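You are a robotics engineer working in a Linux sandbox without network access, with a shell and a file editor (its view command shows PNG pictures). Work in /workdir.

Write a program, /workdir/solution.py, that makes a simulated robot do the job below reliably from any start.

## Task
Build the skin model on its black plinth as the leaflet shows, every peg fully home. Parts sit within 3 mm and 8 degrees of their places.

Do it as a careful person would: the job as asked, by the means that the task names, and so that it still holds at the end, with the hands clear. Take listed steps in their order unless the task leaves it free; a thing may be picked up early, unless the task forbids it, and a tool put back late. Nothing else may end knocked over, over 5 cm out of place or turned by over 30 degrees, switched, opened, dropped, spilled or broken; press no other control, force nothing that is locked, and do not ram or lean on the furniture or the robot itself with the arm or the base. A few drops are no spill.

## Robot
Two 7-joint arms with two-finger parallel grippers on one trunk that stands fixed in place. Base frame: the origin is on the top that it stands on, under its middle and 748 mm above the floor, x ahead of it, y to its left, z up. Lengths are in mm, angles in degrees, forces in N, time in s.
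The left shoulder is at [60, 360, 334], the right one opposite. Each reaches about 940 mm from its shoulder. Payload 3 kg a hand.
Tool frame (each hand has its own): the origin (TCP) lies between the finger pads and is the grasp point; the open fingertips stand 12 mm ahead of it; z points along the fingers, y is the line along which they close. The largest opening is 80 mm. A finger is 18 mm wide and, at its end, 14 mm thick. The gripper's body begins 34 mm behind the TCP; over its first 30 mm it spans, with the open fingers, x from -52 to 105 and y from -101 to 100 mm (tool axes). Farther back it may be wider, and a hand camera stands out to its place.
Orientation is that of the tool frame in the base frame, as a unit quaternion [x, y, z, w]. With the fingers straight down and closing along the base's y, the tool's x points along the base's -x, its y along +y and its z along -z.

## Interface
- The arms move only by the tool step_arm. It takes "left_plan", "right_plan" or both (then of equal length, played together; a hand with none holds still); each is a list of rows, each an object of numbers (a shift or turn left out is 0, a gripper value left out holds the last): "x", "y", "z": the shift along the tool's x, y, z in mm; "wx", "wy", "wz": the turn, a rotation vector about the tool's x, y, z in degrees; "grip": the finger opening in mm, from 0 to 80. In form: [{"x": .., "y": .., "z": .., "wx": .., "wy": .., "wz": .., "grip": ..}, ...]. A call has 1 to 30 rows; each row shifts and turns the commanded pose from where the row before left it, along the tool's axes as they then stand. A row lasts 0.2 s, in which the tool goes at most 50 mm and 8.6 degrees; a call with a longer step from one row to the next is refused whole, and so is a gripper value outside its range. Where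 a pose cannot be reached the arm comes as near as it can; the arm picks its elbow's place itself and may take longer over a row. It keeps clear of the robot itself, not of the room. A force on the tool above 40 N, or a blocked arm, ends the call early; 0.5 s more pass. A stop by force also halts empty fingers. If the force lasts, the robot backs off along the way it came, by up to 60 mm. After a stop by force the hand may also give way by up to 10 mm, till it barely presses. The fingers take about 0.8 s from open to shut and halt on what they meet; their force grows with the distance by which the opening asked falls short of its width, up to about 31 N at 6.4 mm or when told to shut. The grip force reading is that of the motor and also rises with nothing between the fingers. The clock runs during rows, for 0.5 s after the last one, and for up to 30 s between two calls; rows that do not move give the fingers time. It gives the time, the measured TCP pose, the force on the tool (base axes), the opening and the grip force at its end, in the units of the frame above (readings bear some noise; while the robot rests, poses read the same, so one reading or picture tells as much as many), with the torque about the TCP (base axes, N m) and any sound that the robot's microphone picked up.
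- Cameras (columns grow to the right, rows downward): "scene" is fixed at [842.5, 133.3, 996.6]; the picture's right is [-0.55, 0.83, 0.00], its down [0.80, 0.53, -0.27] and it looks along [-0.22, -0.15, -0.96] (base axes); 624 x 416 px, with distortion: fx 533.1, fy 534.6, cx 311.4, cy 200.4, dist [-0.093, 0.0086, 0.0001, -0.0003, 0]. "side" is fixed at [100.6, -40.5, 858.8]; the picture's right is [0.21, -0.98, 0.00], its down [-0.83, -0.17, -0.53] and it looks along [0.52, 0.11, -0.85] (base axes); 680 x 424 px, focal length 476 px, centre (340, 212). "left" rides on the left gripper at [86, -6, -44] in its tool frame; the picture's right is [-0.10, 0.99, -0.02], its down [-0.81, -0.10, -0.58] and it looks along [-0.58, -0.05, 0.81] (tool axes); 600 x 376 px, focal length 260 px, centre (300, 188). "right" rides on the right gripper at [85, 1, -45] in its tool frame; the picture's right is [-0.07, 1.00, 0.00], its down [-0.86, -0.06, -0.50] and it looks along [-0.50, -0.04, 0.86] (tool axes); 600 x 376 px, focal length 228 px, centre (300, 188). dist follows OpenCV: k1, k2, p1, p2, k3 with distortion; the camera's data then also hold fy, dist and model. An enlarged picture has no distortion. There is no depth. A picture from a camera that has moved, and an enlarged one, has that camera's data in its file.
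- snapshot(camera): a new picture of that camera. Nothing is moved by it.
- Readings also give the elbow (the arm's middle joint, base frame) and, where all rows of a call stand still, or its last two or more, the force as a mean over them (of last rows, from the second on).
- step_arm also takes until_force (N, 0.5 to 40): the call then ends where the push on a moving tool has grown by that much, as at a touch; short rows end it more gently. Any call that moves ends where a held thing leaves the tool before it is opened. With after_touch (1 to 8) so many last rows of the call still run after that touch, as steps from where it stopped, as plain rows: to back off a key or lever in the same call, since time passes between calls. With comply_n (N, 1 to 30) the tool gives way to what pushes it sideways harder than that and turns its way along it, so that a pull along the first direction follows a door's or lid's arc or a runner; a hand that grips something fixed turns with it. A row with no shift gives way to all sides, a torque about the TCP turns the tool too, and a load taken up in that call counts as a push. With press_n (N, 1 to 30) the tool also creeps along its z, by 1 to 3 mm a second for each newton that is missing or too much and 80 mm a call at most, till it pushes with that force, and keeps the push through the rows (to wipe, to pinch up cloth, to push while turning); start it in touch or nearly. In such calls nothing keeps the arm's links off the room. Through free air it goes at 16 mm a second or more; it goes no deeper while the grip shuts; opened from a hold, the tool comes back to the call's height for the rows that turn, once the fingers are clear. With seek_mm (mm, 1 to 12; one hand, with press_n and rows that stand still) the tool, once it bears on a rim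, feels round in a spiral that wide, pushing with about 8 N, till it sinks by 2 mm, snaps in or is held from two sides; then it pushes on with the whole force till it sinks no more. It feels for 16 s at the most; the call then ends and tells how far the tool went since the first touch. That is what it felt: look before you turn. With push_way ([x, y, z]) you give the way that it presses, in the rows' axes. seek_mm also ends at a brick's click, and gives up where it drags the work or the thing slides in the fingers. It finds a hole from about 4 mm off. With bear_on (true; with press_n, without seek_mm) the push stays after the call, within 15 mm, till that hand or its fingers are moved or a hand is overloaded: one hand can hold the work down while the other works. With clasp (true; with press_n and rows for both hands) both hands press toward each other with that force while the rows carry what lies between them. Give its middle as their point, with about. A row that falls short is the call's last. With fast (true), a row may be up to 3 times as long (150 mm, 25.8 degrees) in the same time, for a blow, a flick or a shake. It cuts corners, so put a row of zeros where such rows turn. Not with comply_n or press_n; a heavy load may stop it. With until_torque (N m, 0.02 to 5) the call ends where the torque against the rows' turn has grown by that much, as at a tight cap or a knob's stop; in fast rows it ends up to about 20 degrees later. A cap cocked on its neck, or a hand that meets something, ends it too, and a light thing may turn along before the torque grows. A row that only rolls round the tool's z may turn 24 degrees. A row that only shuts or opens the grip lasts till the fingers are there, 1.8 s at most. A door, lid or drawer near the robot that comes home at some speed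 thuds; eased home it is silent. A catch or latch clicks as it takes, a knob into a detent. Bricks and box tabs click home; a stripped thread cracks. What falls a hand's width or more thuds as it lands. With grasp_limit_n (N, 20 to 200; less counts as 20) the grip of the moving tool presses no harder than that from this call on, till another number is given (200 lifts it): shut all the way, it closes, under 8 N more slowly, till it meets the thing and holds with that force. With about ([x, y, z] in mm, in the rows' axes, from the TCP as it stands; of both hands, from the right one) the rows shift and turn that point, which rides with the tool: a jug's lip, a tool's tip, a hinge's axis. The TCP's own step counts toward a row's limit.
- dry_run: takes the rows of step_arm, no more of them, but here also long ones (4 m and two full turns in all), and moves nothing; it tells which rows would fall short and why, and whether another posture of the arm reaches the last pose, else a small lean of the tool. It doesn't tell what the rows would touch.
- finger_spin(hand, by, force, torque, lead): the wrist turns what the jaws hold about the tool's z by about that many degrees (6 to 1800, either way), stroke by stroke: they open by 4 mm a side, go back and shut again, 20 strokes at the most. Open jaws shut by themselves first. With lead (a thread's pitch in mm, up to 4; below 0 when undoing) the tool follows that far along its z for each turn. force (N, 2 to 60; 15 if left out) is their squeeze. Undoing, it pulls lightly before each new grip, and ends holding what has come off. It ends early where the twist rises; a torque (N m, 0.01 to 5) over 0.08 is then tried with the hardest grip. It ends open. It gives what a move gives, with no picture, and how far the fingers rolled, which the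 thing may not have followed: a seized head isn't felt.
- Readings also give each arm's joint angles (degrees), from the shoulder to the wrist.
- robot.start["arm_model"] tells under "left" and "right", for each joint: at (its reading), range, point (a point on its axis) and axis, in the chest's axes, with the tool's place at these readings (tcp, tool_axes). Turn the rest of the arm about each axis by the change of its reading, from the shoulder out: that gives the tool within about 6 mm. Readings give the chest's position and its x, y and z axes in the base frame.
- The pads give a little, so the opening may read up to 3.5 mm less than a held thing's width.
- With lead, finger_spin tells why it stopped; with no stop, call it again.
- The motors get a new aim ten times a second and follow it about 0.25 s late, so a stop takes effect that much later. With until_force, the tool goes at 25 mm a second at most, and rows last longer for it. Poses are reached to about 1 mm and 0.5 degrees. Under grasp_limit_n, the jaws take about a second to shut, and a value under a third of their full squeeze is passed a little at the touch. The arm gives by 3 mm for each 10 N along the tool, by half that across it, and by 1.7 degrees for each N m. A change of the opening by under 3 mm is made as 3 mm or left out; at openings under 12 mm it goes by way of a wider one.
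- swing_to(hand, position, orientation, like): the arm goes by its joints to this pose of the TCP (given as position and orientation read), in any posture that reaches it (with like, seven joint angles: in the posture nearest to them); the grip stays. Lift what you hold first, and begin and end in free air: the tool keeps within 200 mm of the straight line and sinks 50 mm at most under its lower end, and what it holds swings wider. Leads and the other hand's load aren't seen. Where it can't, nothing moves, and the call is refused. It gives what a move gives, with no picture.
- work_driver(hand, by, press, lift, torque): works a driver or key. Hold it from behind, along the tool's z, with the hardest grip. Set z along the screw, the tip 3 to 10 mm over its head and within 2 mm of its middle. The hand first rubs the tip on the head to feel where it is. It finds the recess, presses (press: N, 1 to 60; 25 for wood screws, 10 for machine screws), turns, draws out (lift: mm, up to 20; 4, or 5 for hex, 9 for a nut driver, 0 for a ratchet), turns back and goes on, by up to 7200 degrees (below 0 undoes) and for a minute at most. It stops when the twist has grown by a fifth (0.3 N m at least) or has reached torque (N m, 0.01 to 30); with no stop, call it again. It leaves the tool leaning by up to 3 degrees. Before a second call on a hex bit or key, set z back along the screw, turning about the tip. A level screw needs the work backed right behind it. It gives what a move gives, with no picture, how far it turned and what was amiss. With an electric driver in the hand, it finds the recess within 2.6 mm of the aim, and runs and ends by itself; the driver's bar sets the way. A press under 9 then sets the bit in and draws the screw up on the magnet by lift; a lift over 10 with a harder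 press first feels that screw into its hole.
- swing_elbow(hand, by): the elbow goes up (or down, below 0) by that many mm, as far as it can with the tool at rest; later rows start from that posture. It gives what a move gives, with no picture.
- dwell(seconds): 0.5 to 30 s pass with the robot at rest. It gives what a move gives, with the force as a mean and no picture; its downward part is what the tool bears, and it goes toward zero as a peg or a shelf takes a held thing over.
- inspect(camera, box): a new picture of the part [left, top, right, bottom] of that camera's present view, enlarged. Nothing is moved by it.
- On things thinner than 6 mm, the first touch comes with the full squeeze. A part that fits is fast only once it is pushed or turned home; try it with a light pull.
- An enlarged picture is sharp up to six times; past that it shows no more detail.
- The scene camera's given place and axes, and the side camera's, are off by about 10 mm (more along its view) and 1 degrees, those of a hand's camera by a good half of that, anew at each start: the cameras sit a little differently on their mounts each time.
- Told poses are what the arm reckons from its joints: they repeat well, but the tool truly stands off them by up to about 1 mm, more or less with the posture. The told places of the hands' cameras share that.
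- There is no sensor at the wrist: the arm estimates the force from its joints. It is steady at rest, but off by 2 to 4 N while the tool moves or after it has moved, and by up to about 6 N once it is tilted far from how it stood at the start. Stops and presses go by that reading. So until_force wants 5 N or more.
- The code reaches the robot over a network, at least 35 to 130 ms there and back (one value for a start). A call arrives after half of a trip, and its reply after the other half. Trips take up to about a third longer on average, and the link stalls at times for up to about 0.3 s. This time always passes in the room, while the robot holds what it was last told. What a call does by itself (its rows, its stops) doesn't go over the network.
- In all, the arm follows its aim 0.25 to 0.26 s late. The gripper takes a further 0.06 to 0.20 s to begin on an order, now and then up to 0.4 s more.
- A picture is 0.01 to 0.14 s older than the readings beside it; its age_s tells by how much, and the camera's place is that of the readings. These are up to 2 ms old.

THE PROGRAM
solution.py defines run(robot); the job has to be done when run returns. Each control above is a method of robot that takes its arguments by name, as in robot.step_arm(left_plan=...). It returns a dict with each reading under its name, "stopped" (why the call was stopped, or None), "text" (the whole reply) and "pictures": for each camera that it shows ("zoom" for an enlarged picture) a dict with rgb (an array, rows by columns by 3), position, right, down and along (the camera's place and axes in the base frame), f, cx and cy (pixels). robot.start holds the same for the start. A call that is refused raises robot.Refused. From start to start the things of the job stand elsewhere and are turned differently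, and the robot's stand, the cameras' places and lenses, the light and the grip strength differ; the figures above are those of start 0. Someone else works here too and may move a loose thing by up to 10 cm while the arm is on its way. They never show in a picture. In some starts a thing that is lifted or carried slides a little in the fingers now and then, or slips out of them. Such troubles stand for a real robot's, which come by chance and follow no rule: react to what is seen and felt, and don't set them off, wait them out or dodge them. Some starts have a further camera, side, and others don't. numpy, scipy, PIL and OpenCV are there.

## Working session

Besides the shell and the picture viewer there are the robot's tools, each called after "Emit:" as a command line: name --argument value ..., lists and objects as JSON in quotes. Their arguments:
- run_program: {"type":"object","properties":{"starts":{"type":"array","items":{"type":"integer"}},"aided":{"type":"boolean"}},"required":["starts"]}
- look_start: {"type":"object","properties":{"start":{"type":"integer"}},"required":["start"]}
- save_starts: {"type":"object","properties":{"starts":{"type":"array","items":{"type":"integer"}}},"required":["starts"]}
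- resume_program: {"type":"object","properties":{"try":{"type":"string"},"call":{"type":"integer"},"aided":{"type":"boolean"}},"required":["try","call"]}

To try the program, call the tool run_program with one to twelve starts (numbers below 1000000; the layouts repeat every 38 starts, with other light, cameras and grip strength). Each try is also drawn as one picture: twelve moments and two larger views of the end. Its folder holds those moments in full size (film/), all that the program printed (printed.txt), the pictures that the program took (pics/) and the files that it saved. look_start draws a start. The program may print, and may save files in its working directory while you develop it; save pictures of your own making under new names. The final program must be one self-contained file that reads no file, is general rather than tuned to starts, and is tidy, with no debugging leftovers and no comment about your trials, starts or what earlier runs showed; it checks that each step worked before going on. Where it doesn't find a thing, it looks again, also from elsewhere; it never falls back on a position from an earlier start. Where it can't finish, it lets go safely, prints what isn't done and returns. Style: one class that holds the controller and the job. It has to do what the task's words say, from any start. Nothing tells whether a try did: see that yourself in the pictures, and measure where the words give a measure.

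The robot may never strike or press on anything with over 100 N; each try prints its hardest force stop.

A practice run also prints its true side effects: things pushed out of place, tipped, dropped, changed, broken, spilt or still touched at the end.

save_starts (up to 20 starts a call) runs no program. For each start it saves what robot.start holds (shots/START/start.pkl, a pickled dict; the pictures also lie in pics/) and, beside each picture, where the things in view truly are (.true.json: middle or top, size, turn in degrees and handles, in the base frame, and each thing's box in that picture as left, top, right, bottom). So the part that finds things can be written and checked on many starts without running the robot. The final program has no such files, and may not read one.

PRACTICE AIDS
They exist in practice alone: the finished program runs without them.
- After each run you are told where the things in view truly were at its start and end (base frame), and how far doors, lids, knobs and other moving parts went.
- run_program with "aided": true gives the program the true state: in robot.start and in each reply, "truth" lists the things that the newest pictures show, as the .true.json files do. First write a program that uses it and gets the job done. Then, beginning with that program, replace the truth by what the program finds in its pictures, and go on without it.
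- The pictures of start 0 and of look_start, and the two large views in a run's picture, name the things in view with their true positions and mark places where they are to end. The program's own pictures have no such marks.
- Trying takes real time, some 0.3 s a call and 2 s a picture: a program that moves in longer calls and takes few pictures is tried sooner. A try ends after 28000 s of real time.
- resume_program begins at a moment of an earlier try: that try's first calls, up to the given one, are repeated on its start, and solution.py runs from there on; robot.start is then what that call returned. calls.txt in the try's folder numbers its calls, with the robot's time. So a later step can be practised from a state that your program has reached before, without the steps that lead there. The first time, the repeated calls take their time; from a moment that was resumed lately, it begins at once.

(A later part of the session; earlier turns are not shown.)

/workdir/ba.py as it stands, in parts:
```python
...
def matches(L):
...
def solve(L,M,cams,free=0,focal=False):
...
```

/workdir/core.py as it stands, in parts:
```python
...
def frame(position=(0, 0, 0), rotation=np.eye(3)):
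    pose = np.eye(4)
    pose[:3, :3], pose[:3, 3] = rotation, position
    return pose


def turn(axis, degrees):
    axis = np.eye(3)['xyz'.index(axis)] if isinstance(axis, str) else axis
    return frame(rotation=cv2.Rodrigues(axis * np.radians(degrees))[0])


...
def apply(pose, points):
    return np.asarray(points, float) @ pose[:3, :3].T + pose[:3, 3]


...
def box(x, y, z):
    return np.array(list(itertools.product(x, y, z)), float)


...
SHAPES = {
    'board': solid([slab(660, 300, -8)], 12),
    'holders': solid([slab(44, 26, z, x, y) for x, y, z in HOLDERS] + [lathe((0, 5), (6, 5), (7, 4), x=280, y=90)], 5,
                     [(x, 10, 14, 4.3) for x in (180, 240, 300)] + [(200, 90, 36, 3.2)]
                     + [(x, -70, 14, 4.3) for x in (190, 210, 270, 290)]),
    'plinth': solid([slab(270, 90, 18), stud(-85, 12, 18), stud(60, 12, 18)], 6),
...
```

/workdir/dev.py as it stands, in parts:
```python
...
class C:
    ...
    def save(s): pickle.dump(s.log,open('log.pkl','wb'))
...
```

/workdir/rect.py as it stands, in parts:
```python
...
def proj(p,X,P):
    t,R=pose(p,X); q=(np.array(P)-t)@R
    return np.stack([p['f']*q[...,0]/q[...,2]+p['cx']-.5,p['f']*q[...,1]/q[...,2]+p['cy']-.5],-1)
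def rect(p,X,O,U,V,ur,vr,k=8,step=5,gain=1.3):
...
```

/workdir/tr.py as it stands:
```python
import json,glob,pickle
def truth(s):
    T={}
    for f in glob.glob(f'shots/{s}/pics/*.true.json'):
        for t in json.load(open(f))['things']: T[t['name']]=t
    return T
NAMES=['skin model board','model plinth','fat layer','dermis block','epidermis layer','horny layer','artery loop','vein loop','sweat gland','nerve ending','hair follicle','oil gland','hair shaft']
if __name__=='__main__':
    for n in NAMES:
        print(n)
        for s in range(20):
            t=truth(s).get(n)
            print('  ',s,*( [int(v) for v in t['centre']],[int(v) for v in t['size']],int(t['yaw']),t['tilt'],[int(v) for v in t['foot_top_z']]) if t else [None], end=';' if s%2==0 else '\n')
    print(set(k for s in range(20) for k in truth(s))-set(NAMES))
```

Emit:
run_program --starts '[3,4,6,7,10,11,12,16]'

```text
start 3: the program ran to its end; ended at 47 s after 37 calls; force stops 0; side effects: none; picture: runs/010_start3/film.png
truly, at the start (base frame, mm): fat layer middle [427.0, -337.0, 19.0], turned -45.0 degrees; dermis block middle [524.0, -189.0, 36.0], turned -169.0 degrees; epidermis layer middle [345.0, -4.0, 14.0], turned 87.0 degrees; horny layer middle [409.0, 16.0, 10.0], turned -78.0 degrees; artery loop middle [653.0, 142.0, 29.0], turned -94.0 degrees; vein loop middle [627.0, 292.0, 37.0], turned -162.0 degrees; sweat gland middle [627.0, 140.0, 43.0], turned -107.0 degrees; nerve ending middle [621.0, 214.0, 31.0], turned 161.0 degrees; hair follicle middle [466.0, 246.0, 40.0], turned 61.0 degrees; oil gland middle [355.0, 327.0, 5.0], turned 22.0 degrees; hair shaft middle [414.0, 201.0, 50.0], turned 85.0 degrees; model plinth middle [522.0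, -7.0, 15.0], turned 85.0 degrees; skin model board middle [483.0, -3.0, 16.0], turned 85.0 degrees; skin model leaflet middle [190.0, -13.0, 127.0], turned 90.0 degrees; red lead middle [428.0, 522.0, -3.0]
truly, at the end (base frame, mm): fat layer middle [427.0, -337.0, 19.0], turned -45.0 degrees; dermis block middle [524.0, -189.0, 36.0], turned -169.0 degrees; epidermis layer middle [345.0, -4.0, 14.0], turned 87.0 degrees; horny layer middle [409.0, 16.0, 10.0], turned -78.0 degrees; artery loop middle [653.0, 142.0, 29.0], turned -94.0 degrees; vein loop middle [627.0, 292.0, 37.0], turned -162.0 degrees; sweat gland middle [627.0, 140.0, 43.0], turned -107.0 degrees; nerve ending middle [621.0, 214.0, 31.0], turned 161.0 degrees; hair follicle middle [466.0, 246.0, 40.0], turned 61.0 degrees; oil gland middle [355.0, 327.0, 5.0], turned 22.0 degrees; hair shaft middle [414.0, 201.0, 50.0], turned 85.0 degrees; yellow lead middle [412.0, -539.0, -3.0]; red lead middle [428.0, 522.0, -3.0]; blue plug middle [365.0, 614.0, 1.0], turned -54.0 degrees; red plug middle [416.0, 630.0, 1.0], turned -38.0 degrees; yellow plug middle [293.0, -558.0, 1.0], turned 176.0 degrees
left [475. 130. 264.] [ 27.  -3.   0. 131.   5.  61.  24.] [43. 43. 43.] [31.7, -2.8, -4.2, 130.7, 4.9, 61.2, 24.9]
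left [577. 117. 271.] [ 25.   8.  -1. 117.   6.  57.  66.] [-1. 53. 53.] [29.9, 8.4, -6.1, 116.9, 6.7, 56.5, 65.1]
right [ 638. -342.  264.] [   2.    6.    1.  123.   -6.   44. -143.] [51. 51. -1.] [-5.4, 6.6, 8.1, 122.8, -7.2, 44.2, -142.7]
right [ 480. -127.  261.] [ 27.  -2.   0. 130.   5.  61.  25.] [44. 44. 44.] [31.6, -1.9, -4.0, 130.2, 5.0, 60.6, 24.8]

start 4: the program ran to its end; ended at 52 s after 37 calls; force stops 0; side effects: none; picture: runs/010_start4/film.png
truly, at the start (base frame, mm): fat layer middle [604.0, -316.0, 20.0], turned 24.0 degrees; dermis block middle [557.0, -181.0, 36.0], turned 12.0 degrees; epidermis layer middle [444.0, 0.0, 15.0], turned -90.0 degrees; horny layer middle [509.0, -13.0, 11.0], turned -76.0 degrees; artery loop middle [405.0, 245.0, 37.0], turned 178.0 degrees; vein loop middle [647.0, 146.0, 37.0], turned -88.0 degrees; sweat gland middle [550.0, 202.0, 43.0], turned 142.0 degrees; nerve ending middle [691.0, 194.0, 24.0], turned 25.0 degrees; hair follicle middle [578.0, 299.0, 41.0], turned -79.0 degrees; oil gland middle [352.0, 256.0, 2.0], turned 59.0 degrees; hair shaft middle [439.0, 185.0, 49.0], turned 127.0 degrees; model plinth middle [591.0, -8.0, 16.0], turned 93.0 degrees; skin model board middle [553.0, -10.0, 16.0], turned 93.0 degrees; skin model leaflet middle [245.0, -110.0, 128.0], turned 88.0 degrees; red lead middle [417.0, 468.0, -2.0]; red plug middle [480.0, 564.0, 2.0], turned -136.0 degrees
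truly, at the end (base frame, mm): fat layer middle [604.0, -316.0, 20.0], turned 24.0 degrees; dermis block middle [557.0, -181.0, 36.0], turned 12.0 degrees; epidermis layer middle [444.0, 0.0, 15.0], turned -90.0 degrees; horny layer middle [509.0, -13.0, 11.0], turned -76.0 degrees; artery loop middle [405.0, 245.0, 37.0], turned 178.0 degrees; vein loop middle [647.0, 146.0, 37.0], turned -88.0 degrees; sweat gland middle [550.0, 202.0, 43.0], turned 142.0 degrees; nerve ending middle [691.0, 194.0, 24.0], turned 25.0 degrees; hair follicle middle [578.0, 299.0, 41.0], turned -79.0 degrees; oil gland middle [352.0, 256.0, 2.0], turned 59.0 degrees; hair shaft middle [439.0, 185.0, 49.0], turned 127.0 degrees; red plug middle [408.0, 575.0, 2.0], turned 155.0 degrees; red plug middle [480.0, 564.0, 2.0], turned -136.0 degrees; black lead middle [361.0, -606.0, -1.0]; red lead middle [417.0, 468.0, -2.0]; blue lead middle [295.0, 551.0, 4.0]
left [639. 341. 266.] [   2.    7.    1.  123.   -6.   44. -143.] [51. 51. -1.] [-5.1, 6.5, 8.0, 122.6, -7.4, 44.5, -142.4]
left [479. 128. 263.] [ 27.  -2.   0. 130.   5.  61.  25.] [44. 44. 44.] [31.4, -2.2, -3.9, 130.4, 5.0, 60.7, 25.0]
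right [ 637. -338.  264.] [   2.    6.    1.  123.   -6.   44. -143.] [51. 51. -1.] [-3.7, 6.4, 6.9, 122.9, -7.5, 44.4, -141.8]
right [ 482. -130.  261.] [ 27.  -2.   0. 130.   5.  61.  24.] [44. 44. 44.] [31.2, -1.7, -4.1, 130.1, 5.2, 60.6, 24.4]

start 6: the program ran to its end; ended at 50 s after 37 calls; force stops 0; side effects: none; picture: runs/010_start6/film.png
truly, at the start (base frame, mm): fat layer middle [504.0, -242.0, 19.0], turned -134.0 degrees; dermis block middle [505.0, -97.0, 35.0], turned 12.0 degrees; epidermis layer middle [345.0, 47.0, 11.0], turned -94.0 degrees; horny layer middle [449.0, 58.0, 10.0], turned -86.0 degrees; artery loop middle [607.0, 239.0, 36.0], turned -58.0 degrees; vein loop middle [557.0, 453.0, 8.0], turned -78.0 degrees; sweat gland middle [530.0, 319.0, 42.0], turned 67.0 degrees; nerve ending middle [535.0, 237.0, 30.0], turned -3.0 degrees; hair follicle middle [514.0, 377.0, 39.0], turned -71.0 degrees; oil gland middle [491.0, 477.0, 1.0], turned 16.0 degrees; hair shaft middle [397.0, 256.0, 48.0], turned 109.0 degrees; red lead middle [344.0, 579.0, -3.0]; model plinth middle [540.0, 80.0, 15.0], turned 96.0 degrees; blue lead middle [227.0, 578.0, -3.0]; skin model board middle [502.0, 76.0, 16.0], turned 96.0 degrees; blue plug middle [233.0, 655.0, 3.0], turned -37.0 degrees
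truly, at the end (base frame, mm): fat layer middle [504.0, -242.0, 19.0], turned -134.0 degrees; dermis block middle [505.0, -97.0, 35.0], turned 12.0 degrees; epidermis layer middle [345.0, 47.0, 11.0], turned -94.0 degrees; horny layer middle [449.0, 58.0, 10.0], turned -86.0 degrees; artery loop middle [607.0, 239.0, 36.0], turned -58.0 degrees; vein loop middle [557.0, 453.0, 8.0], turned -78.0 degrees; sweat gland middle [530.0, 319.0, 42.0], turned 67.0 degrees; nerve ending middle [535.0, 237.0, 30.0], turned -3.0 degrees; hair follicle middle [514.0, 377.0, 39.0], turned -71.0 degrees; oil gland middle [491.0, 477.0, 1.0], turned 16.0 degrees; hair shaft middle [397.0, 256.0, 48.0], turned 109.0 degrees; black plug middle [424.0, -597.0, 1.0], turned 11.0 degrees; yellow plug middle [457.0, -511.0, 1.0], turned -43.0 degrees; black lead middle [362.0, -492.0, -3.0]; red lead middle [344.0, 579.0, -3.0]; yellow plug middle [488.0, -537.0, 1.0], turned 163.0 degrees
left [632. 339. 260.] [   2.    6.    1.  124.   -6.   43. -143.] [50. 50. -1.] [-4.4, 5.9, 7.4, 124.3, -7.4, 43.2, -142.0]
left [486. 126. 257.] [ 27.  -1.   0. 129.   5.  60.  24.] [45. 45. 45.] [31.9, -0.6, -4.6, 129.4, 5.2, 60.2, 24.5]

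start 7: the program ran to its end; ended at 49 s after 37 calls; force stops 0; side effects: none; picture: runs/010_start7/film.png
truly, at the start (base frame, mm): fat layer middle [578.0, -373.0, 22.0], turned 113.0 degrees; dermis block middle [568.0, -232.0, 39.0], turned 8.0 degrees; epidermis layer middle [400.0, 68.0, 18.0], turned 98.0 degrees; horny layer middle [478.0, -53.0, 14.0], turned 102.0 degrees; artery loop middle [661.0, 1.0, 40.0], turned 68.0 degrees; vein loop middle [462.0, 300.0, 8.0], turned -131.0 degrees; sweat gland middle [709.0, 75.0, 39.0], turned -106.0 degrees; nerve ending middle [676.0, 51.0, 35.0], turned -131.0 degrees; hair follicle middle [634.0, 272.0, 44.0], turned -114.0 degrees; oil gland middle [436.0, 281.0, 13.0], turned -175.0 degrees; hair shaft middle [445.0, 158.0, 53.0], turned 94.0 degrees; skin model leaflet middle [253.0, -111.0, 131.0], turned 99.0 degrees; model plinth middle [587.0, -27.0, 19.0], turned 94.0 degrees; skin model board middle [548.0, -30.0, 20.0], turned 94.0 degrees; red lead middle [404.0, 478.0, 1.0]
truly, at the end (base frame, mm): fat layer middle [578.0, -373.0, 22.0], turned 113.0 degrees; dermis block middle [568.0, -232.0, 39.0], turned 8.0 degrees; epidermis layer middle [400.0, 68.0, 18.0], turned 98.0 degrees; horny layer middle [478.0, -53.0, 14.0], turned 102.0 degrees; artery loop middle [661.0, 1.0, 40.0], turned 68.0 degrees; vein loop middle [462.0, 300.0, 8.0], turned -131.0 degrees; sweat gland middle [709.0, 75.0, 39.0], turned -106.0 degrees; nerve ending middle [676.0, 51.0, 35.0], turned -131.0 degrees; hair follicle middle [634.0, 272.0, 44.0], turned -114.0 degrees; oil gland middle [436.0, 281.0, 13.0], turned -175.0 degrees; hair shaft middle [445.0, 158.0, 53.0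], turned 94.0 degrees; red plug middle [417.0, 586.0, 5.0], turned -53.0 degrees; red plug middle [373.0, 582.0, 5.0], turned -28.0 degrees; black lead middle [371.0, -576.0, 1.0]; blue plug middle [324.0, 534.0, 5.0], turned 108.0 degrees; red lead middle [404.0, 478.0, 1.0]
left [636. 335. 264.] [   2.    6.    1.  123.   -6.   44. -142.] [51. 51. -1.] [-4.9, 6.3, 8.4, 123.1, -7.5, 44.3, -141.5]
left [485. 132. 261.] [ 26.  -1.   0. 130.   5.  61.  24.] [44. 44. 44.] [31.5, -1.6, -4.8, 129.9, 5.0, 60.5, 24.1]
right [ 477. -129.  262.] [ 27.  -2.   0. 131.   5.  61.  24.] [43. 43. 43.] [32.7, -2.5, -5.1, 130.9, 5.0, 60.3, 24.8]

start 10: the program ran to its end; ended at 49 s after 37 calls; force stops 0; side effects: none; picture: runs/010_start10/film.png
truly, at the start (base frame, mm): fat layer middle [535.0, -223.0, 16.0], turned 32.0 degrees; dermis block middle [500.0, -119.0, 31.0], turned 8.0 degrees; epidermis layer middle [302.0, 245.0, 3.0], turned -86.0 degrees; horny layer middle [436.0, 134.0, 7.0], turned 106.0 degrees; artery loop middle [589.0, 222.0, 32.0], turned -81.0 degrees; vein loop middle [575.0, 381.0, 32.0], turned -66.0 degrees; sweat gland middle [650.0, 146.0, 31.0], turned -134.0 degrees; nerve ending middle [479.0, 313.0, 27.0], turned -151.0 degrees; hair follicle middle [430.0, 463.0, 28.0], turned -170.0 degrees; oil gland middle [336.0, 471.0, -1.0], turned -54.0 degrees; hair shaft middle [392.0, 256.0, 44.0], turned 97.0 degrees; model plinth middle [534.0, 87.0, 11.0], turned 97.0 degrees; skin model board middle [497.0, 83.0, 12.0], turned 97.0 degrees; skin model leaflet middle [189.0, 64.0, 125.0], turned 97.0 degrees; red lead middle [331.0, 584.0, -5.0]; red plug middle [340.0, 692.0, -1.0], turned -49.0 degrees
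truly, at the end (base frame, mm): fat layer middle [535.0, -223.0, 16.0], turned 32.0 degrees; dermis block middle [500.0, -119.0, 31.0], turned 8.0 degrees; epidermis layer middle [302.0, 245.0, 3.0], turned -86.0 degrees; horny layer middle [436.0, 134.0, 7.0], turned 106.0 degrees; artery loop middle [589.0, 222.0, 32.0], turned -81.0 degrees; vein loop middle [575.0, 381.0, 32.0], turned -66.0 degrees; sweat gland middle [650.0, 146.0, 31.0], turned -134.0 degrees; nerve ending middle [479.0, 313.0, 27.0], turned -151.0 degrees; hair follicle middle [430.0, 463.0, 28.0], turned -170.0 degrees; oil gland middle [336.0, 471.0, -1.0], turned -54.0 degrees; hair shaft middle [392.0, 256.0, 44.0], turned 97.0 degrees; black plug middle [343.0, -549.0, -1.0], turned -13.0 degrees; black plug middle [460.0, -529.0, -1.0], turned 11.0 degrees; yellow plug middle [466.0, -603.0, -1.0], turned -159.0 degrees; red lead middle [331.0, 584.0, -5.0]; black lead middle [389.0, -439.0, -4.0]
left [637. 338. 265.] [   2.    6.    1.  123.   -6.   44. -143.] [51. 51. -1.] [-4.5, 6.3, 7.7, 122.9, -7.7, 44.6, -141.7]
left [482. 130. 262.] [ 27.  -2.   0. 130.   5.  61.  24.] [44. 44. 44.] [31.5, -1.7, -4.4, 129.9, 5.2, 60.9, 24.1]
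right [ 637. -342.  265.] [   2.    6.    1.  123.   -6.   44. -143.] [51. 51. -1.] [-4.8, 6.2, 7.7, 123.1, -7.6, 44.0, -142.1]
right [ 480. -127.  263.] [ 27.  -2.   0. 130.   5.  61.  25.] [44. 44. 44.] [31.4, -2.0, -3.9, 130.2, 5.1, 60.6, 24.7]

start 11: the program ran to its end; ended at 52 s after 37 calls; force stops 0; side effects: none; picture: runs/010_start11/film.png
truly, at the start (base frame, mm): fat layer middle [514.0, -295.0, 22.0], turned -129.0 degrees; dermis block middle [559.0, -175.0, 38.0], turned -4.0 degrees; epidermis layer middle [439.0, 24.0, 17.0], turned -85.0 degrees; horny layer middle [414.0, 231.0, 14.0], turned -92.0 degrees; artery loop middle [692.0, 25.0, 31.0], turned 57.0 degrees; vein loop middle [496.0, 294.0, 39.0], turned -107.0 degrees; sweat gland middle [686.0, 255.0, 38.0], turned 14.0 degrees; nerve ending middle [495.0, 235.0, 33.0], turned -116.0 degrees; hair follicle middle [499.0, 389.0, 7.0], turned -4.0 degrees; oil gland middle [605.0, 387.0, 5.0], turned -97.0 degrees; hair shaft middle [450.0, 201.0, 51.0], turned -130.0 degrees; model plinth middle [580.0, 20.0, 18.0], turned 93.0 degrees; skin model board middle [542.0, 19.0, 19.0], turned 93.0 degrees; red lead middle [414.0, 531.0, 1.0]; skin model leaflet middle [230.0, 87.0, 131.0], turned 102.0 degrees; red plug middle [431.0, 637.0, 5.0], turned -51.0 degrees
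truly, at the end (base frame, mm): fat layer middle [514.0, -295.0, 22.0], turned -129.0 degrees; dermis block middle [559.0, -175.0, 38.0], turned -4.0 degrees; epidermis layer middle [439.0, 24.0, 17.0], turned -85.0 degrees; horny layer middle [414.0, 231.0, 14.0], turned -92.0 degrees; artery loop middle [692.0, 25.0, 31.0], turned 57.0 degrees; vein loop middle [496.0, 294.0, 39.0], turned -107.0 degrees; sweat gland middle [686.0, 255.0, 38.0], turned 14.0 degrees; nerve ending middle [495.0, 235.0, 33.0], turned -116.0 degrees; hair follicle middle [499.0, 389.0, 7.0], turned -4.0 degrees; oil gland middle [605.0, 387.0, 5.0], turned -97.0 degrees; hair shaft middle [450.0, 201.0, 51.0], turned -130.0 degrees; black lead middle [391.0, -536.0, 1.0]; red lead middle [414.0, 531.0, 1.0]; yellow lead middle [461.0, -527.0, 1.0]; red plug middle [387.0, 635.0, 5.0], turned -35.0 degrees; red plug middle [431.0, 637.0, 5.0], turned -51.0 degrees
left [484. 133. 262.] [ 26.  -2.   0. 130.   5.  61.  24.] [44. 44. 44.] [31.3, -1.8, -4.6, 130.0, 4.8, 60.7, 24.3]
right [ 642. -339.  267.] [   2.    7.    1.  122.   -6.   45. -143.] [52. 52. -1.] [-4.9, 6.9, 7.9, 121.8, -7.1, 44.8, -142.3]
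right [ 477. -132.  264.] [ 27.  -3.   0. 131.   5.  61.  24.] [43. 43. 43.] [31.1, -2.8, -3.9, 130.8, 4.8, 60.9, 24.6]
right [ 576. -119.  271.] [ 25.   8.  -1. 117.   6.  57.  65.] [-1. 54. 53.] [29.2, 8.1, -5.7, 117.2, 6.6, 56.7, 65.0]

start 12: the program ran to its end; ended at 50 s after 37 calls; force stops 0; side effects: none; picture: runs/010_start12/film.png
truly, at the start (base frame, mm): fat layer middle [558.0, -442.0, 15.0], turned 35.0 degrees; dermis block middle [520.0, -296.0, 31.0], turned -12.0 degrees; epidermis layer middle [374.0, -91.0, 3.0], turned 90.0 degrees; horny layer middle [480.0, -123.0, 7.0], turned 75.0 degrees; artery loop middle [630.0, 116.0, 33.0], turned 18.0 degrees; vein loop middle [628.0, 260.0, 25.0], turned -152.0 degrees; sweat gland middle [584.0, 72.0, 39.0], turned 121.0 degrees; nerve ending middle [713.0, 106.0, 19.0], turned 6.0 degrees; hair follicle middle [427.0, 189.0, 36.0], turned 133.0 degrees; oil gland middle [559.0, 243.0, -2.0], turned 82.0 degrees; hair shaft middle [471.0, 86.0, 45.0], turned 86.0 degrees; model plinth middle [581.0, -114.0, 11.0], turned 86.0 degrees; skin model board middle [543.0, -111.0, 12.0], turned 86.0 degrees; skin model leaflet middle [227.0, -97.0, 124.0], turned 86.0 degrees; red lead middle [493.0, 434.0, -6.0]
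truly, at the end (base frame, mm): fat layer middle [558.0, -442.0, 15.0], turned 35.0 degrees; dermis block middle [520.0, -296.0, 31.0], turned -12.0 degrees; epidermis layer middle [374.0, -91.0, 3.0], turned 90.0 degrees; horny layer middle [480.0, -123.0, 7.0], turned 75.0 degrees; artery loop middle [630.0, 116.0, 33.0], turned 18.0 degrees; vein loop middle [628.0, 260.0, 25.0], turned -152.0 degrees; sweat gland middle [584.0, 72.0, 39.0], turned 121.0 degrees; nerve ending middle [713.0, 106.0, 19.0], turned 6.0 degrees; hair follicle middle [427.0, 189.0, 36.0], turned 133.0 degrees; oil gland middle [559.0, 243.0, -2.0], turned 82.0 degrees; hair shaft middle [471.0, 86.0, 45.0], turned 86.0 degrees; blue plug middle [414.0, 546.0, -2.0], turned -165.0 degrees; blue plug middle [342.0, 531.0, -2.0], turned -171.0 degrees; yellow lead middle [409.0, -582.0, -6.0]; red plug middle [471.0, 551.0, -2.0], turned -16.0 degrees; blue lead middle [381.0, 434.0, -6.0]
left [483. 130. 261.] [ 27.  -2.   0. 130.   5.  61.  24.] [44. 44. 44.] [32.3, -1.6, -5.2, 130.0, 5.1, 60.5, 24.3]
right [ 481. -134.  263.] [ 26.  -2.   0. 131.   5.  61.  24.] [43. 43. 43.] [31.3, -2.2, -4.5, 130.5, 5.0, 60.7, 24.0]

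start 16: the program ran to its end; ended at 51 s after 37 calls; force stops 0; side effects: none; picture: runs/010_start16/film.png
truly, at the start (base frame, mm): fat layer middle [537.0, -274.0, 18.0], turned -14.0 degrees; dermis block middle [534.0, -152.0, 34.0], turned -4.0 degrees; epidermis layer middle [404.0, 35.0, 12.0], turned -89.0 degrees; horny layer middle [494.0, 87.0, 8.0], turned 95.0 degrees; artery loop middle [396.0, 348.0, 35.0], turned -7.0 degrees; vein loop middle [687.0, -27.0, 35.0], turned 64.0 degrees; sweat gland middle [473.0, 220.0, 42.0], turned 90.0 degrees; nerve ending middle [634.0, 256.0, 29.0], turned 46.0 degrees; hair follicle middle [542.0, 425.0, 31.0], turned 64.0 degrees; oil gland middle [652.0, 338.0, 7.0], turned -8.0 degrees; hair shaft middle [444.0, 266.0, 47.0], turned -59.0 degrees; model plinth middle [579.0, 44.0, 13.0], turned 91.0 degrees; skin model board middle [539.0, 43.0, 14.0], turned 91.0 degrees; red lead middle [424.0, 528.0, -5.0]; blue lead middle [379.0, 578.0, -3.0]; red plug middle [446.0, 624.0, -2.0], turned -4.0 degrees
truly, at the end (base frame, mm): fat layer middle [537.0, -274.0, 18.0], turned -14.0 degrees; dermis block middle [534.0, -152.0, 34.0], turned -4.0 degrees; epidermis layer middle [404.0, 35.0, 12.0], turned -89.0 degrees; horny layer middle [494.0, 87.0, 8.0], turned 95.0 degrees; artery loop middle [396.0, 348.0, 35.0], turned -7.0 degrees; vein loop middle [687.0, -27.0, 35.0], turned 64.0 degrees; sweat gland middle [473.0, 220.0, 42.0], turned 90.0 degrees; nerve ending middle [634.0, 256.0, 29.0], turned 46.0 degrees; hair follicle middle [542.0, 425.0, 31.0], turned 64.0 degrees; oil gland middle [652.0, 338.0, 7.0], turned -8.0 degrees; hair shaft middle [444.0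, 266.0, 47.0], turned -59.0 degrees; blue lead middle [379.0, 578.0, -3.0]; yellow plug middle [438.0, -537.0, -2.0], turned 177.0 degrees; black plug middle [367.0, -576.0, -2.0], turned -112.0 degrees; red lead middle [424.0, 528.0, -5.0]; black plug middle [347.0, -582.0, -2.0], turned -4.0 degrees
left [638. 344. 264.] [   2.    7.    1.  123.   -6.   44. -143.] [51. 51. -1.] [-5.5, 6.5, 8.1, 122.8, -7.4, 44.3, -142.6]
left [478. 126. 262.] [ 27.  -2.   0. 130.   5.  61.  25.] [44. 44. 44.] [31.4, -1.9, -3.7, 130.3, 5.3, 60.7, 24.9]
left [582. 116. 269.] [ 25.  10.  -1. 116.   6.  57.  66.] [-1. 53. 53.] [29.6, 9.6, -6.0, 115.7, 6.6, 56.9, 65.0]
```

```bash
cd /workdir
cat > t.py <<'E'
import pickle,cv2,numpy as np
from PIL import Image
S=[3,4,6,7,10,11,12,16]
P=[pickle.load(open(f'runs/010_start{s}/log.pkl','rb'))[0] for s in S]
from rect import proj
# reference: start 3 leaflet rectified
q=proj(P[0],{},np.array([[125,-223,260],[125,197,260],[286,197,-6],[286,-223,-6]],float)).astype(np.float32)
H0=cv2.getPerspectiveTransform(q,np.float32([[10,10],[450,10],[450,330],[10,330]]))
ref=cv2.warpPerspective(P[0]['rgb'],H0,(460,340)); sift=cv2.SIFT_create(); k0,d0=sift.detectAndCompute(ref,None); out=[]
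for p in P:
    k,d=sift.detectAndCompute(p['rgb'],None); m=[a for a,b in cv2.BFMatcher().knnMatch(d,d0,k=2) if a.distance<.8*b.distance]
    H,_=cv2.findHomography(np.float32([k[a.queryIdx].pt for a in m]),np.float32([k0[a.trainIdx].pt for a in m]),cv2.RANSAC,2)
    out.append(cv2.warpPerspective(p['rgb'],H,(460,340)))
Image.fromarray(np.vstack([np.hstack(out[:4]),np.hstack(out[4:])])).save('v/a.png')
E
python3 t.py
```

```text
(no output)
```

View /workdir/v/a.png

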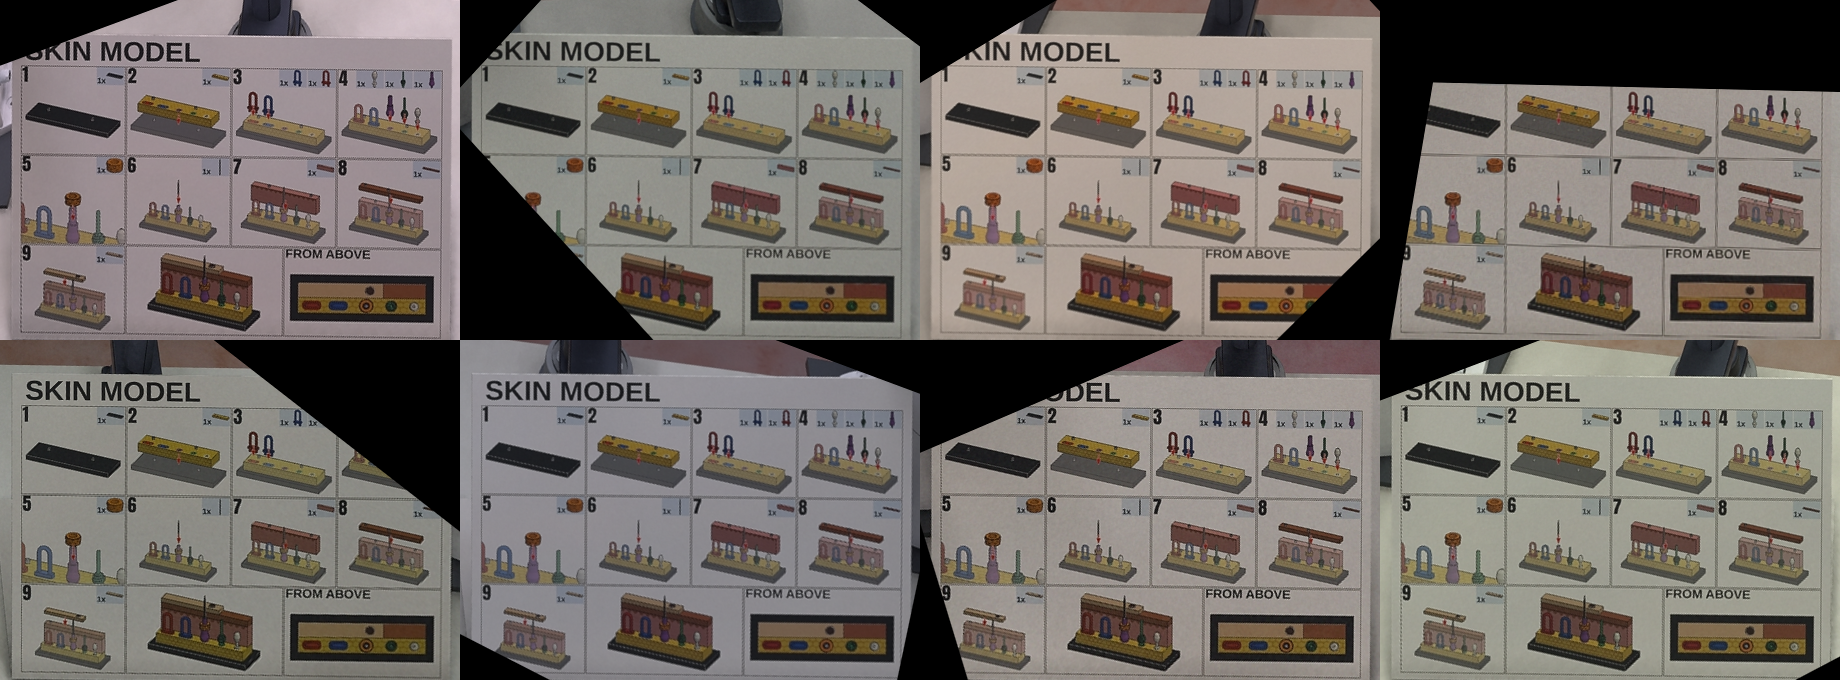

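```bash
cd /workdir && cat > offline.py <<'E'
import pickle,cv2,numpy as np,time
from PIL import Image
import core as K
from tr import truth
np.set_printoptions(precision=2,suppress=True,linewidth=200)
TN={'fat':'fat layer','dermis':'dermis block','epidermis':'epidermis layer','horny':'horny layer','artery':'artery loop','vein':'vein loop','sweat':'sweat gland','nerve':'nerve ending','follicle':'hair follicle','oil':'oil gland','hair':'hair shaft','plinth':'model plinth'}
def tposes(s):
    T=truth(s); sc=T['model plinth']['size'][0]/270; out={}
    for n,m in TN.items():
        t=T[m]
        if t['tilt']<8: out[n]=K.frame(t['centre'])@K.turn('z',t['yaw'])@K.frame(-sc*K.SHAPES[n].middle)
    out['board']=out['holders']=out['plinth']@K.frame((0,40*sc,0))
    return out,sc
def grid(ims,cols,name='v/a.png'):
    ims=list(ims)
    while len(ims)%cols: ims.append(ims[0]*0)
    Image.fromarray(np.vstack([np.hstack(ims[i:i+cols]) for i in range(0,len(ims),cols)]).astype(np.uint8)).save(name)
E
cat > t.py <<'E'
from offline import *
import ba, rect
S=[3,4,6,7,10,11,12,16]; D={}; ims=[]
for s in S:
    L=pickle.load(open(f'runs/010_start{s}/log.pkl','rb'))[1:]
    if s in (4,12): ims+=[L[i]['rgb'] for i in (1,4,5)]
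    P,sc=tposes(s)
    for h in K.HANDS:
        l=[p for p in L if p['cam']==h]; X=ba.solve(l,ba.matches(l),[h]); C={}
        for p in l:
            pts={n:K.apply(P[n],K.SHAPES[n].inner*sc) for n in P}
            pts['holders']=K.apply(P['board'],np.array([(x+d,y+e,z) for x,y,z in K.HOLDERS for d in(-17,17) for e in (-8,8)])*sc)
            pts['table']=K.apply(P['board'],K.box((-420,-380,380,420),(-120,-60,0,60,120),(-8,))*sc)
            for n,q in pts.items():
                m=rect.proj(p,X,q).round().astype(int); m=m[(m[:,0]>0)&(m[:,0]<600)&(m[:,1]>0)&(m[:,1]<260)]
                if len(m)>4: C.setdefault(n,[]).append(np.median(p['rgb'][m[:,1],m[:,0]],0))
        w=np.median([c/c.mean() for c in C['holders']],0); lum=np.median(np.mean(C['table'],1))
        for n in C: D.setdefault(n,[]).extend([*cv2.cvtColor((c/w).astype(np.float32)[None,None],cv2.COLOR_RGB2HSV)[0,0]/[1,1,lum],*(np.log(c/w)[[0,2]]-np.log(c/w)[1])] for c in C[n])
        D.setdefault('cast',[]).append([0,0,lum,*(np.log(w)[[0,2]]-np.log(w)[1])])
for n,d in D.items():
    d=np.array(d); d[:,0]=(d[:,0]+30)%360-30; print('%-10s'%n,*[np.percentile(d[:,k],[4,50,96]) for k in range(5)])
grid(ims,3)
E
python3 t.py | grep -v "^n "
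```

```text
Traceback (most recent call last):
  File "/workdir/t.py", line 17, in <module>
    w=np.median([c/c.mean() for c in C['holders']],0); lum=np.median(np.mean(C['table'],1))
                                     ~^^^^^^^^^^^
KeyError: 'holders'
```

View /workdir/v/a.png

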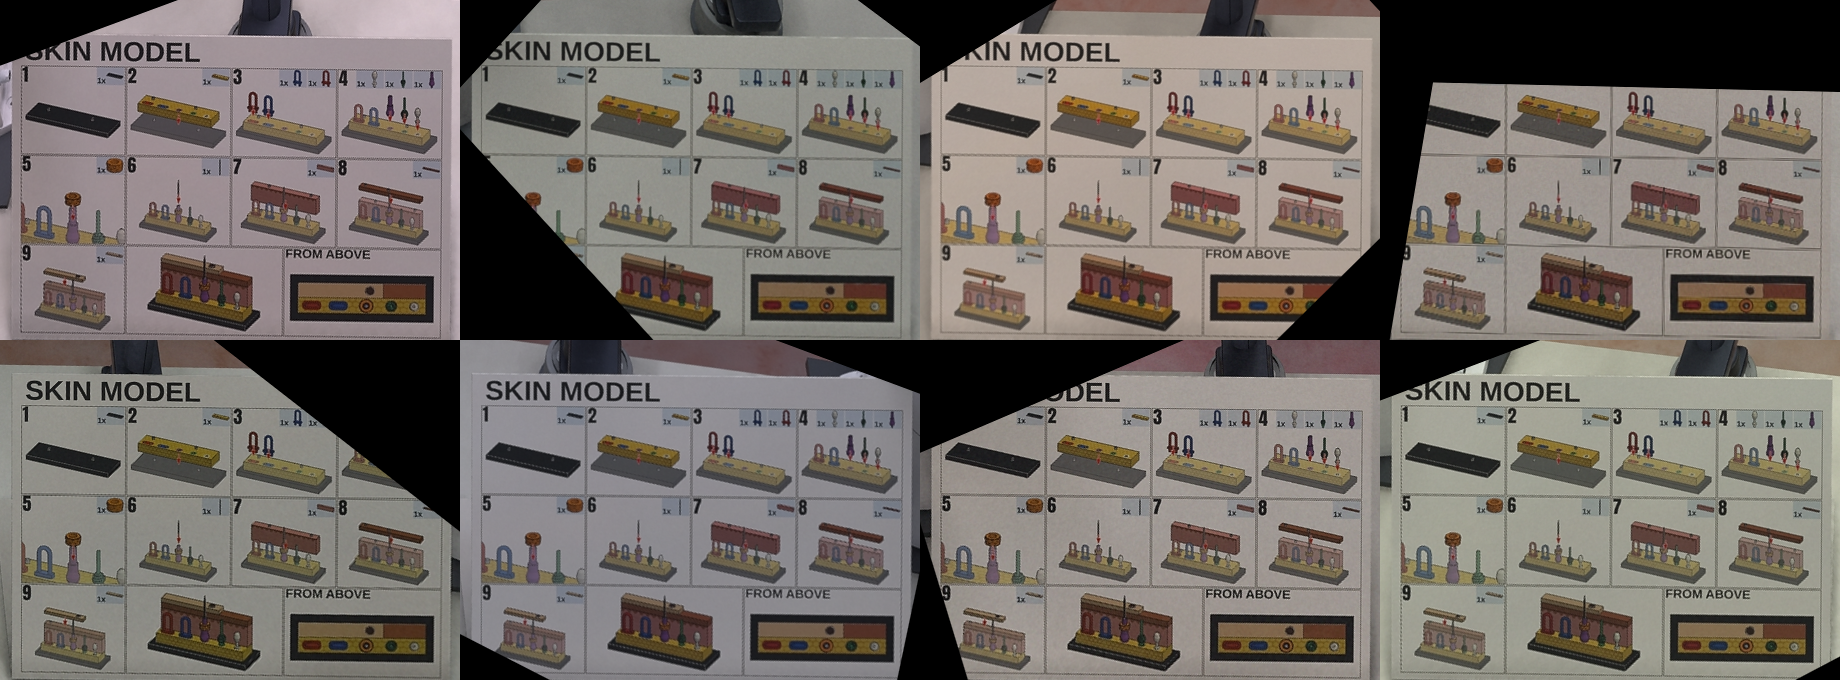

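```bash
cd /workdir && sed -i "s/for c in C\['holders'\]/for c in C['table']/" t.py && python3 t.py | grep -v "^n "
```

```text
epidermis  [ 4.51 12.23 23.52] [0.33 0.45 0.58] [0.75 1.01 1.2 ] [0.31 0.42 0.54] [-0.42 -0.14 -0.04]
horny      [-17.14  28.9   39.5 ] [0.12 0.24 0.31] [1.02 1.29 1.63] [0.1  0.12 0.19] [-0.24 -0.13  0.05]
vein       [216.1  219.95 226.44] [0.52 0.63 0.73] [0.52 0.62 0.86] [-0.7  -0.46 -0.24] [0.45 0.55 0.64]
nerve      [ 52.53 202.79 250.17] [0.01 0.03 0.1 ] [0.71 0.96 1.27] [-0.06 -0.01  0.01] [-0.02  0.01  0.04]
follicle   [269.77 275.55 283.29] [0.36 0.43 0.49] [0.5  0.65 0.81] [0.28 0.37 0.45] [0.45 0.56 0.67]
hair       [ 22.94 203.57 290.76] [0.03 0.08 0.25] [0.21 0.33 0.89] [-0.17 -0.03  0.06] [-0.04  0.03  0.12]
plinth     [212.72 225.68 238.78] [0.08 0.11 0.29] [0.29 0.43 0.54] [-0.07 -0.03 -0.  ] [0.06 0.09 0.3 ]
board      [165.34 205.97 220.55] [0.13 0.25 0.4 ] [0.65 0.87 1.26] [-0.25 -0.18 -0.06] [-0.03  0.12  0.35]
holders    [197.79 228.13 247.94] [0.02 0.04 0.07] [1.05 1.31 1.73] [-0.04 -0.01  0.  ] [0.01 0.03 0.06]
table      [  0.   164.23 300.  ] [0.   0.01 0.23] [0.86 1.01 1.2 ] [-0.01  0.    0.03] [-0.17  0.    0.02]
artery     [-7.81 -0.11  7.19] [0.43 0.6  0.68] [0.45 0.63 0.77] [0.56 0.88 1.12] [-0.16  0.    0.18]
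sweat      [141.29 149.57 160.63] [0.44 0.48 0.55] [0.42 0.62 0.77] [-0.8  -0.66 -0.57] [-0.37 -0.27 -0.16]
fat        [35.9  47.   52.41] [0.4  0.61 0.72] [0.93 1.15 1.46] [0.08 0.13 0.25] [-1.14 -0.81 -0.42]
dermis     [-18.85  -6.98 290.96] [0.22 0.28 0.34] [0.55 0.79 1.29] [0.25 0.31 0.38] [-0.05  0.06  0.33]
cast       [0. 0. 0.] [0. 0. 0.] [107.13 140.58 168.53] [-0.09 -0.01  0.08] [-0.19 -0.08  0.01]
oil        [22.52 27.16 36.8 ] [0.6  0.69 0.89] [0.72 0.99 1.36] [0.37 0.45 0.58] [-1.79 -0.68 -0.47]
```

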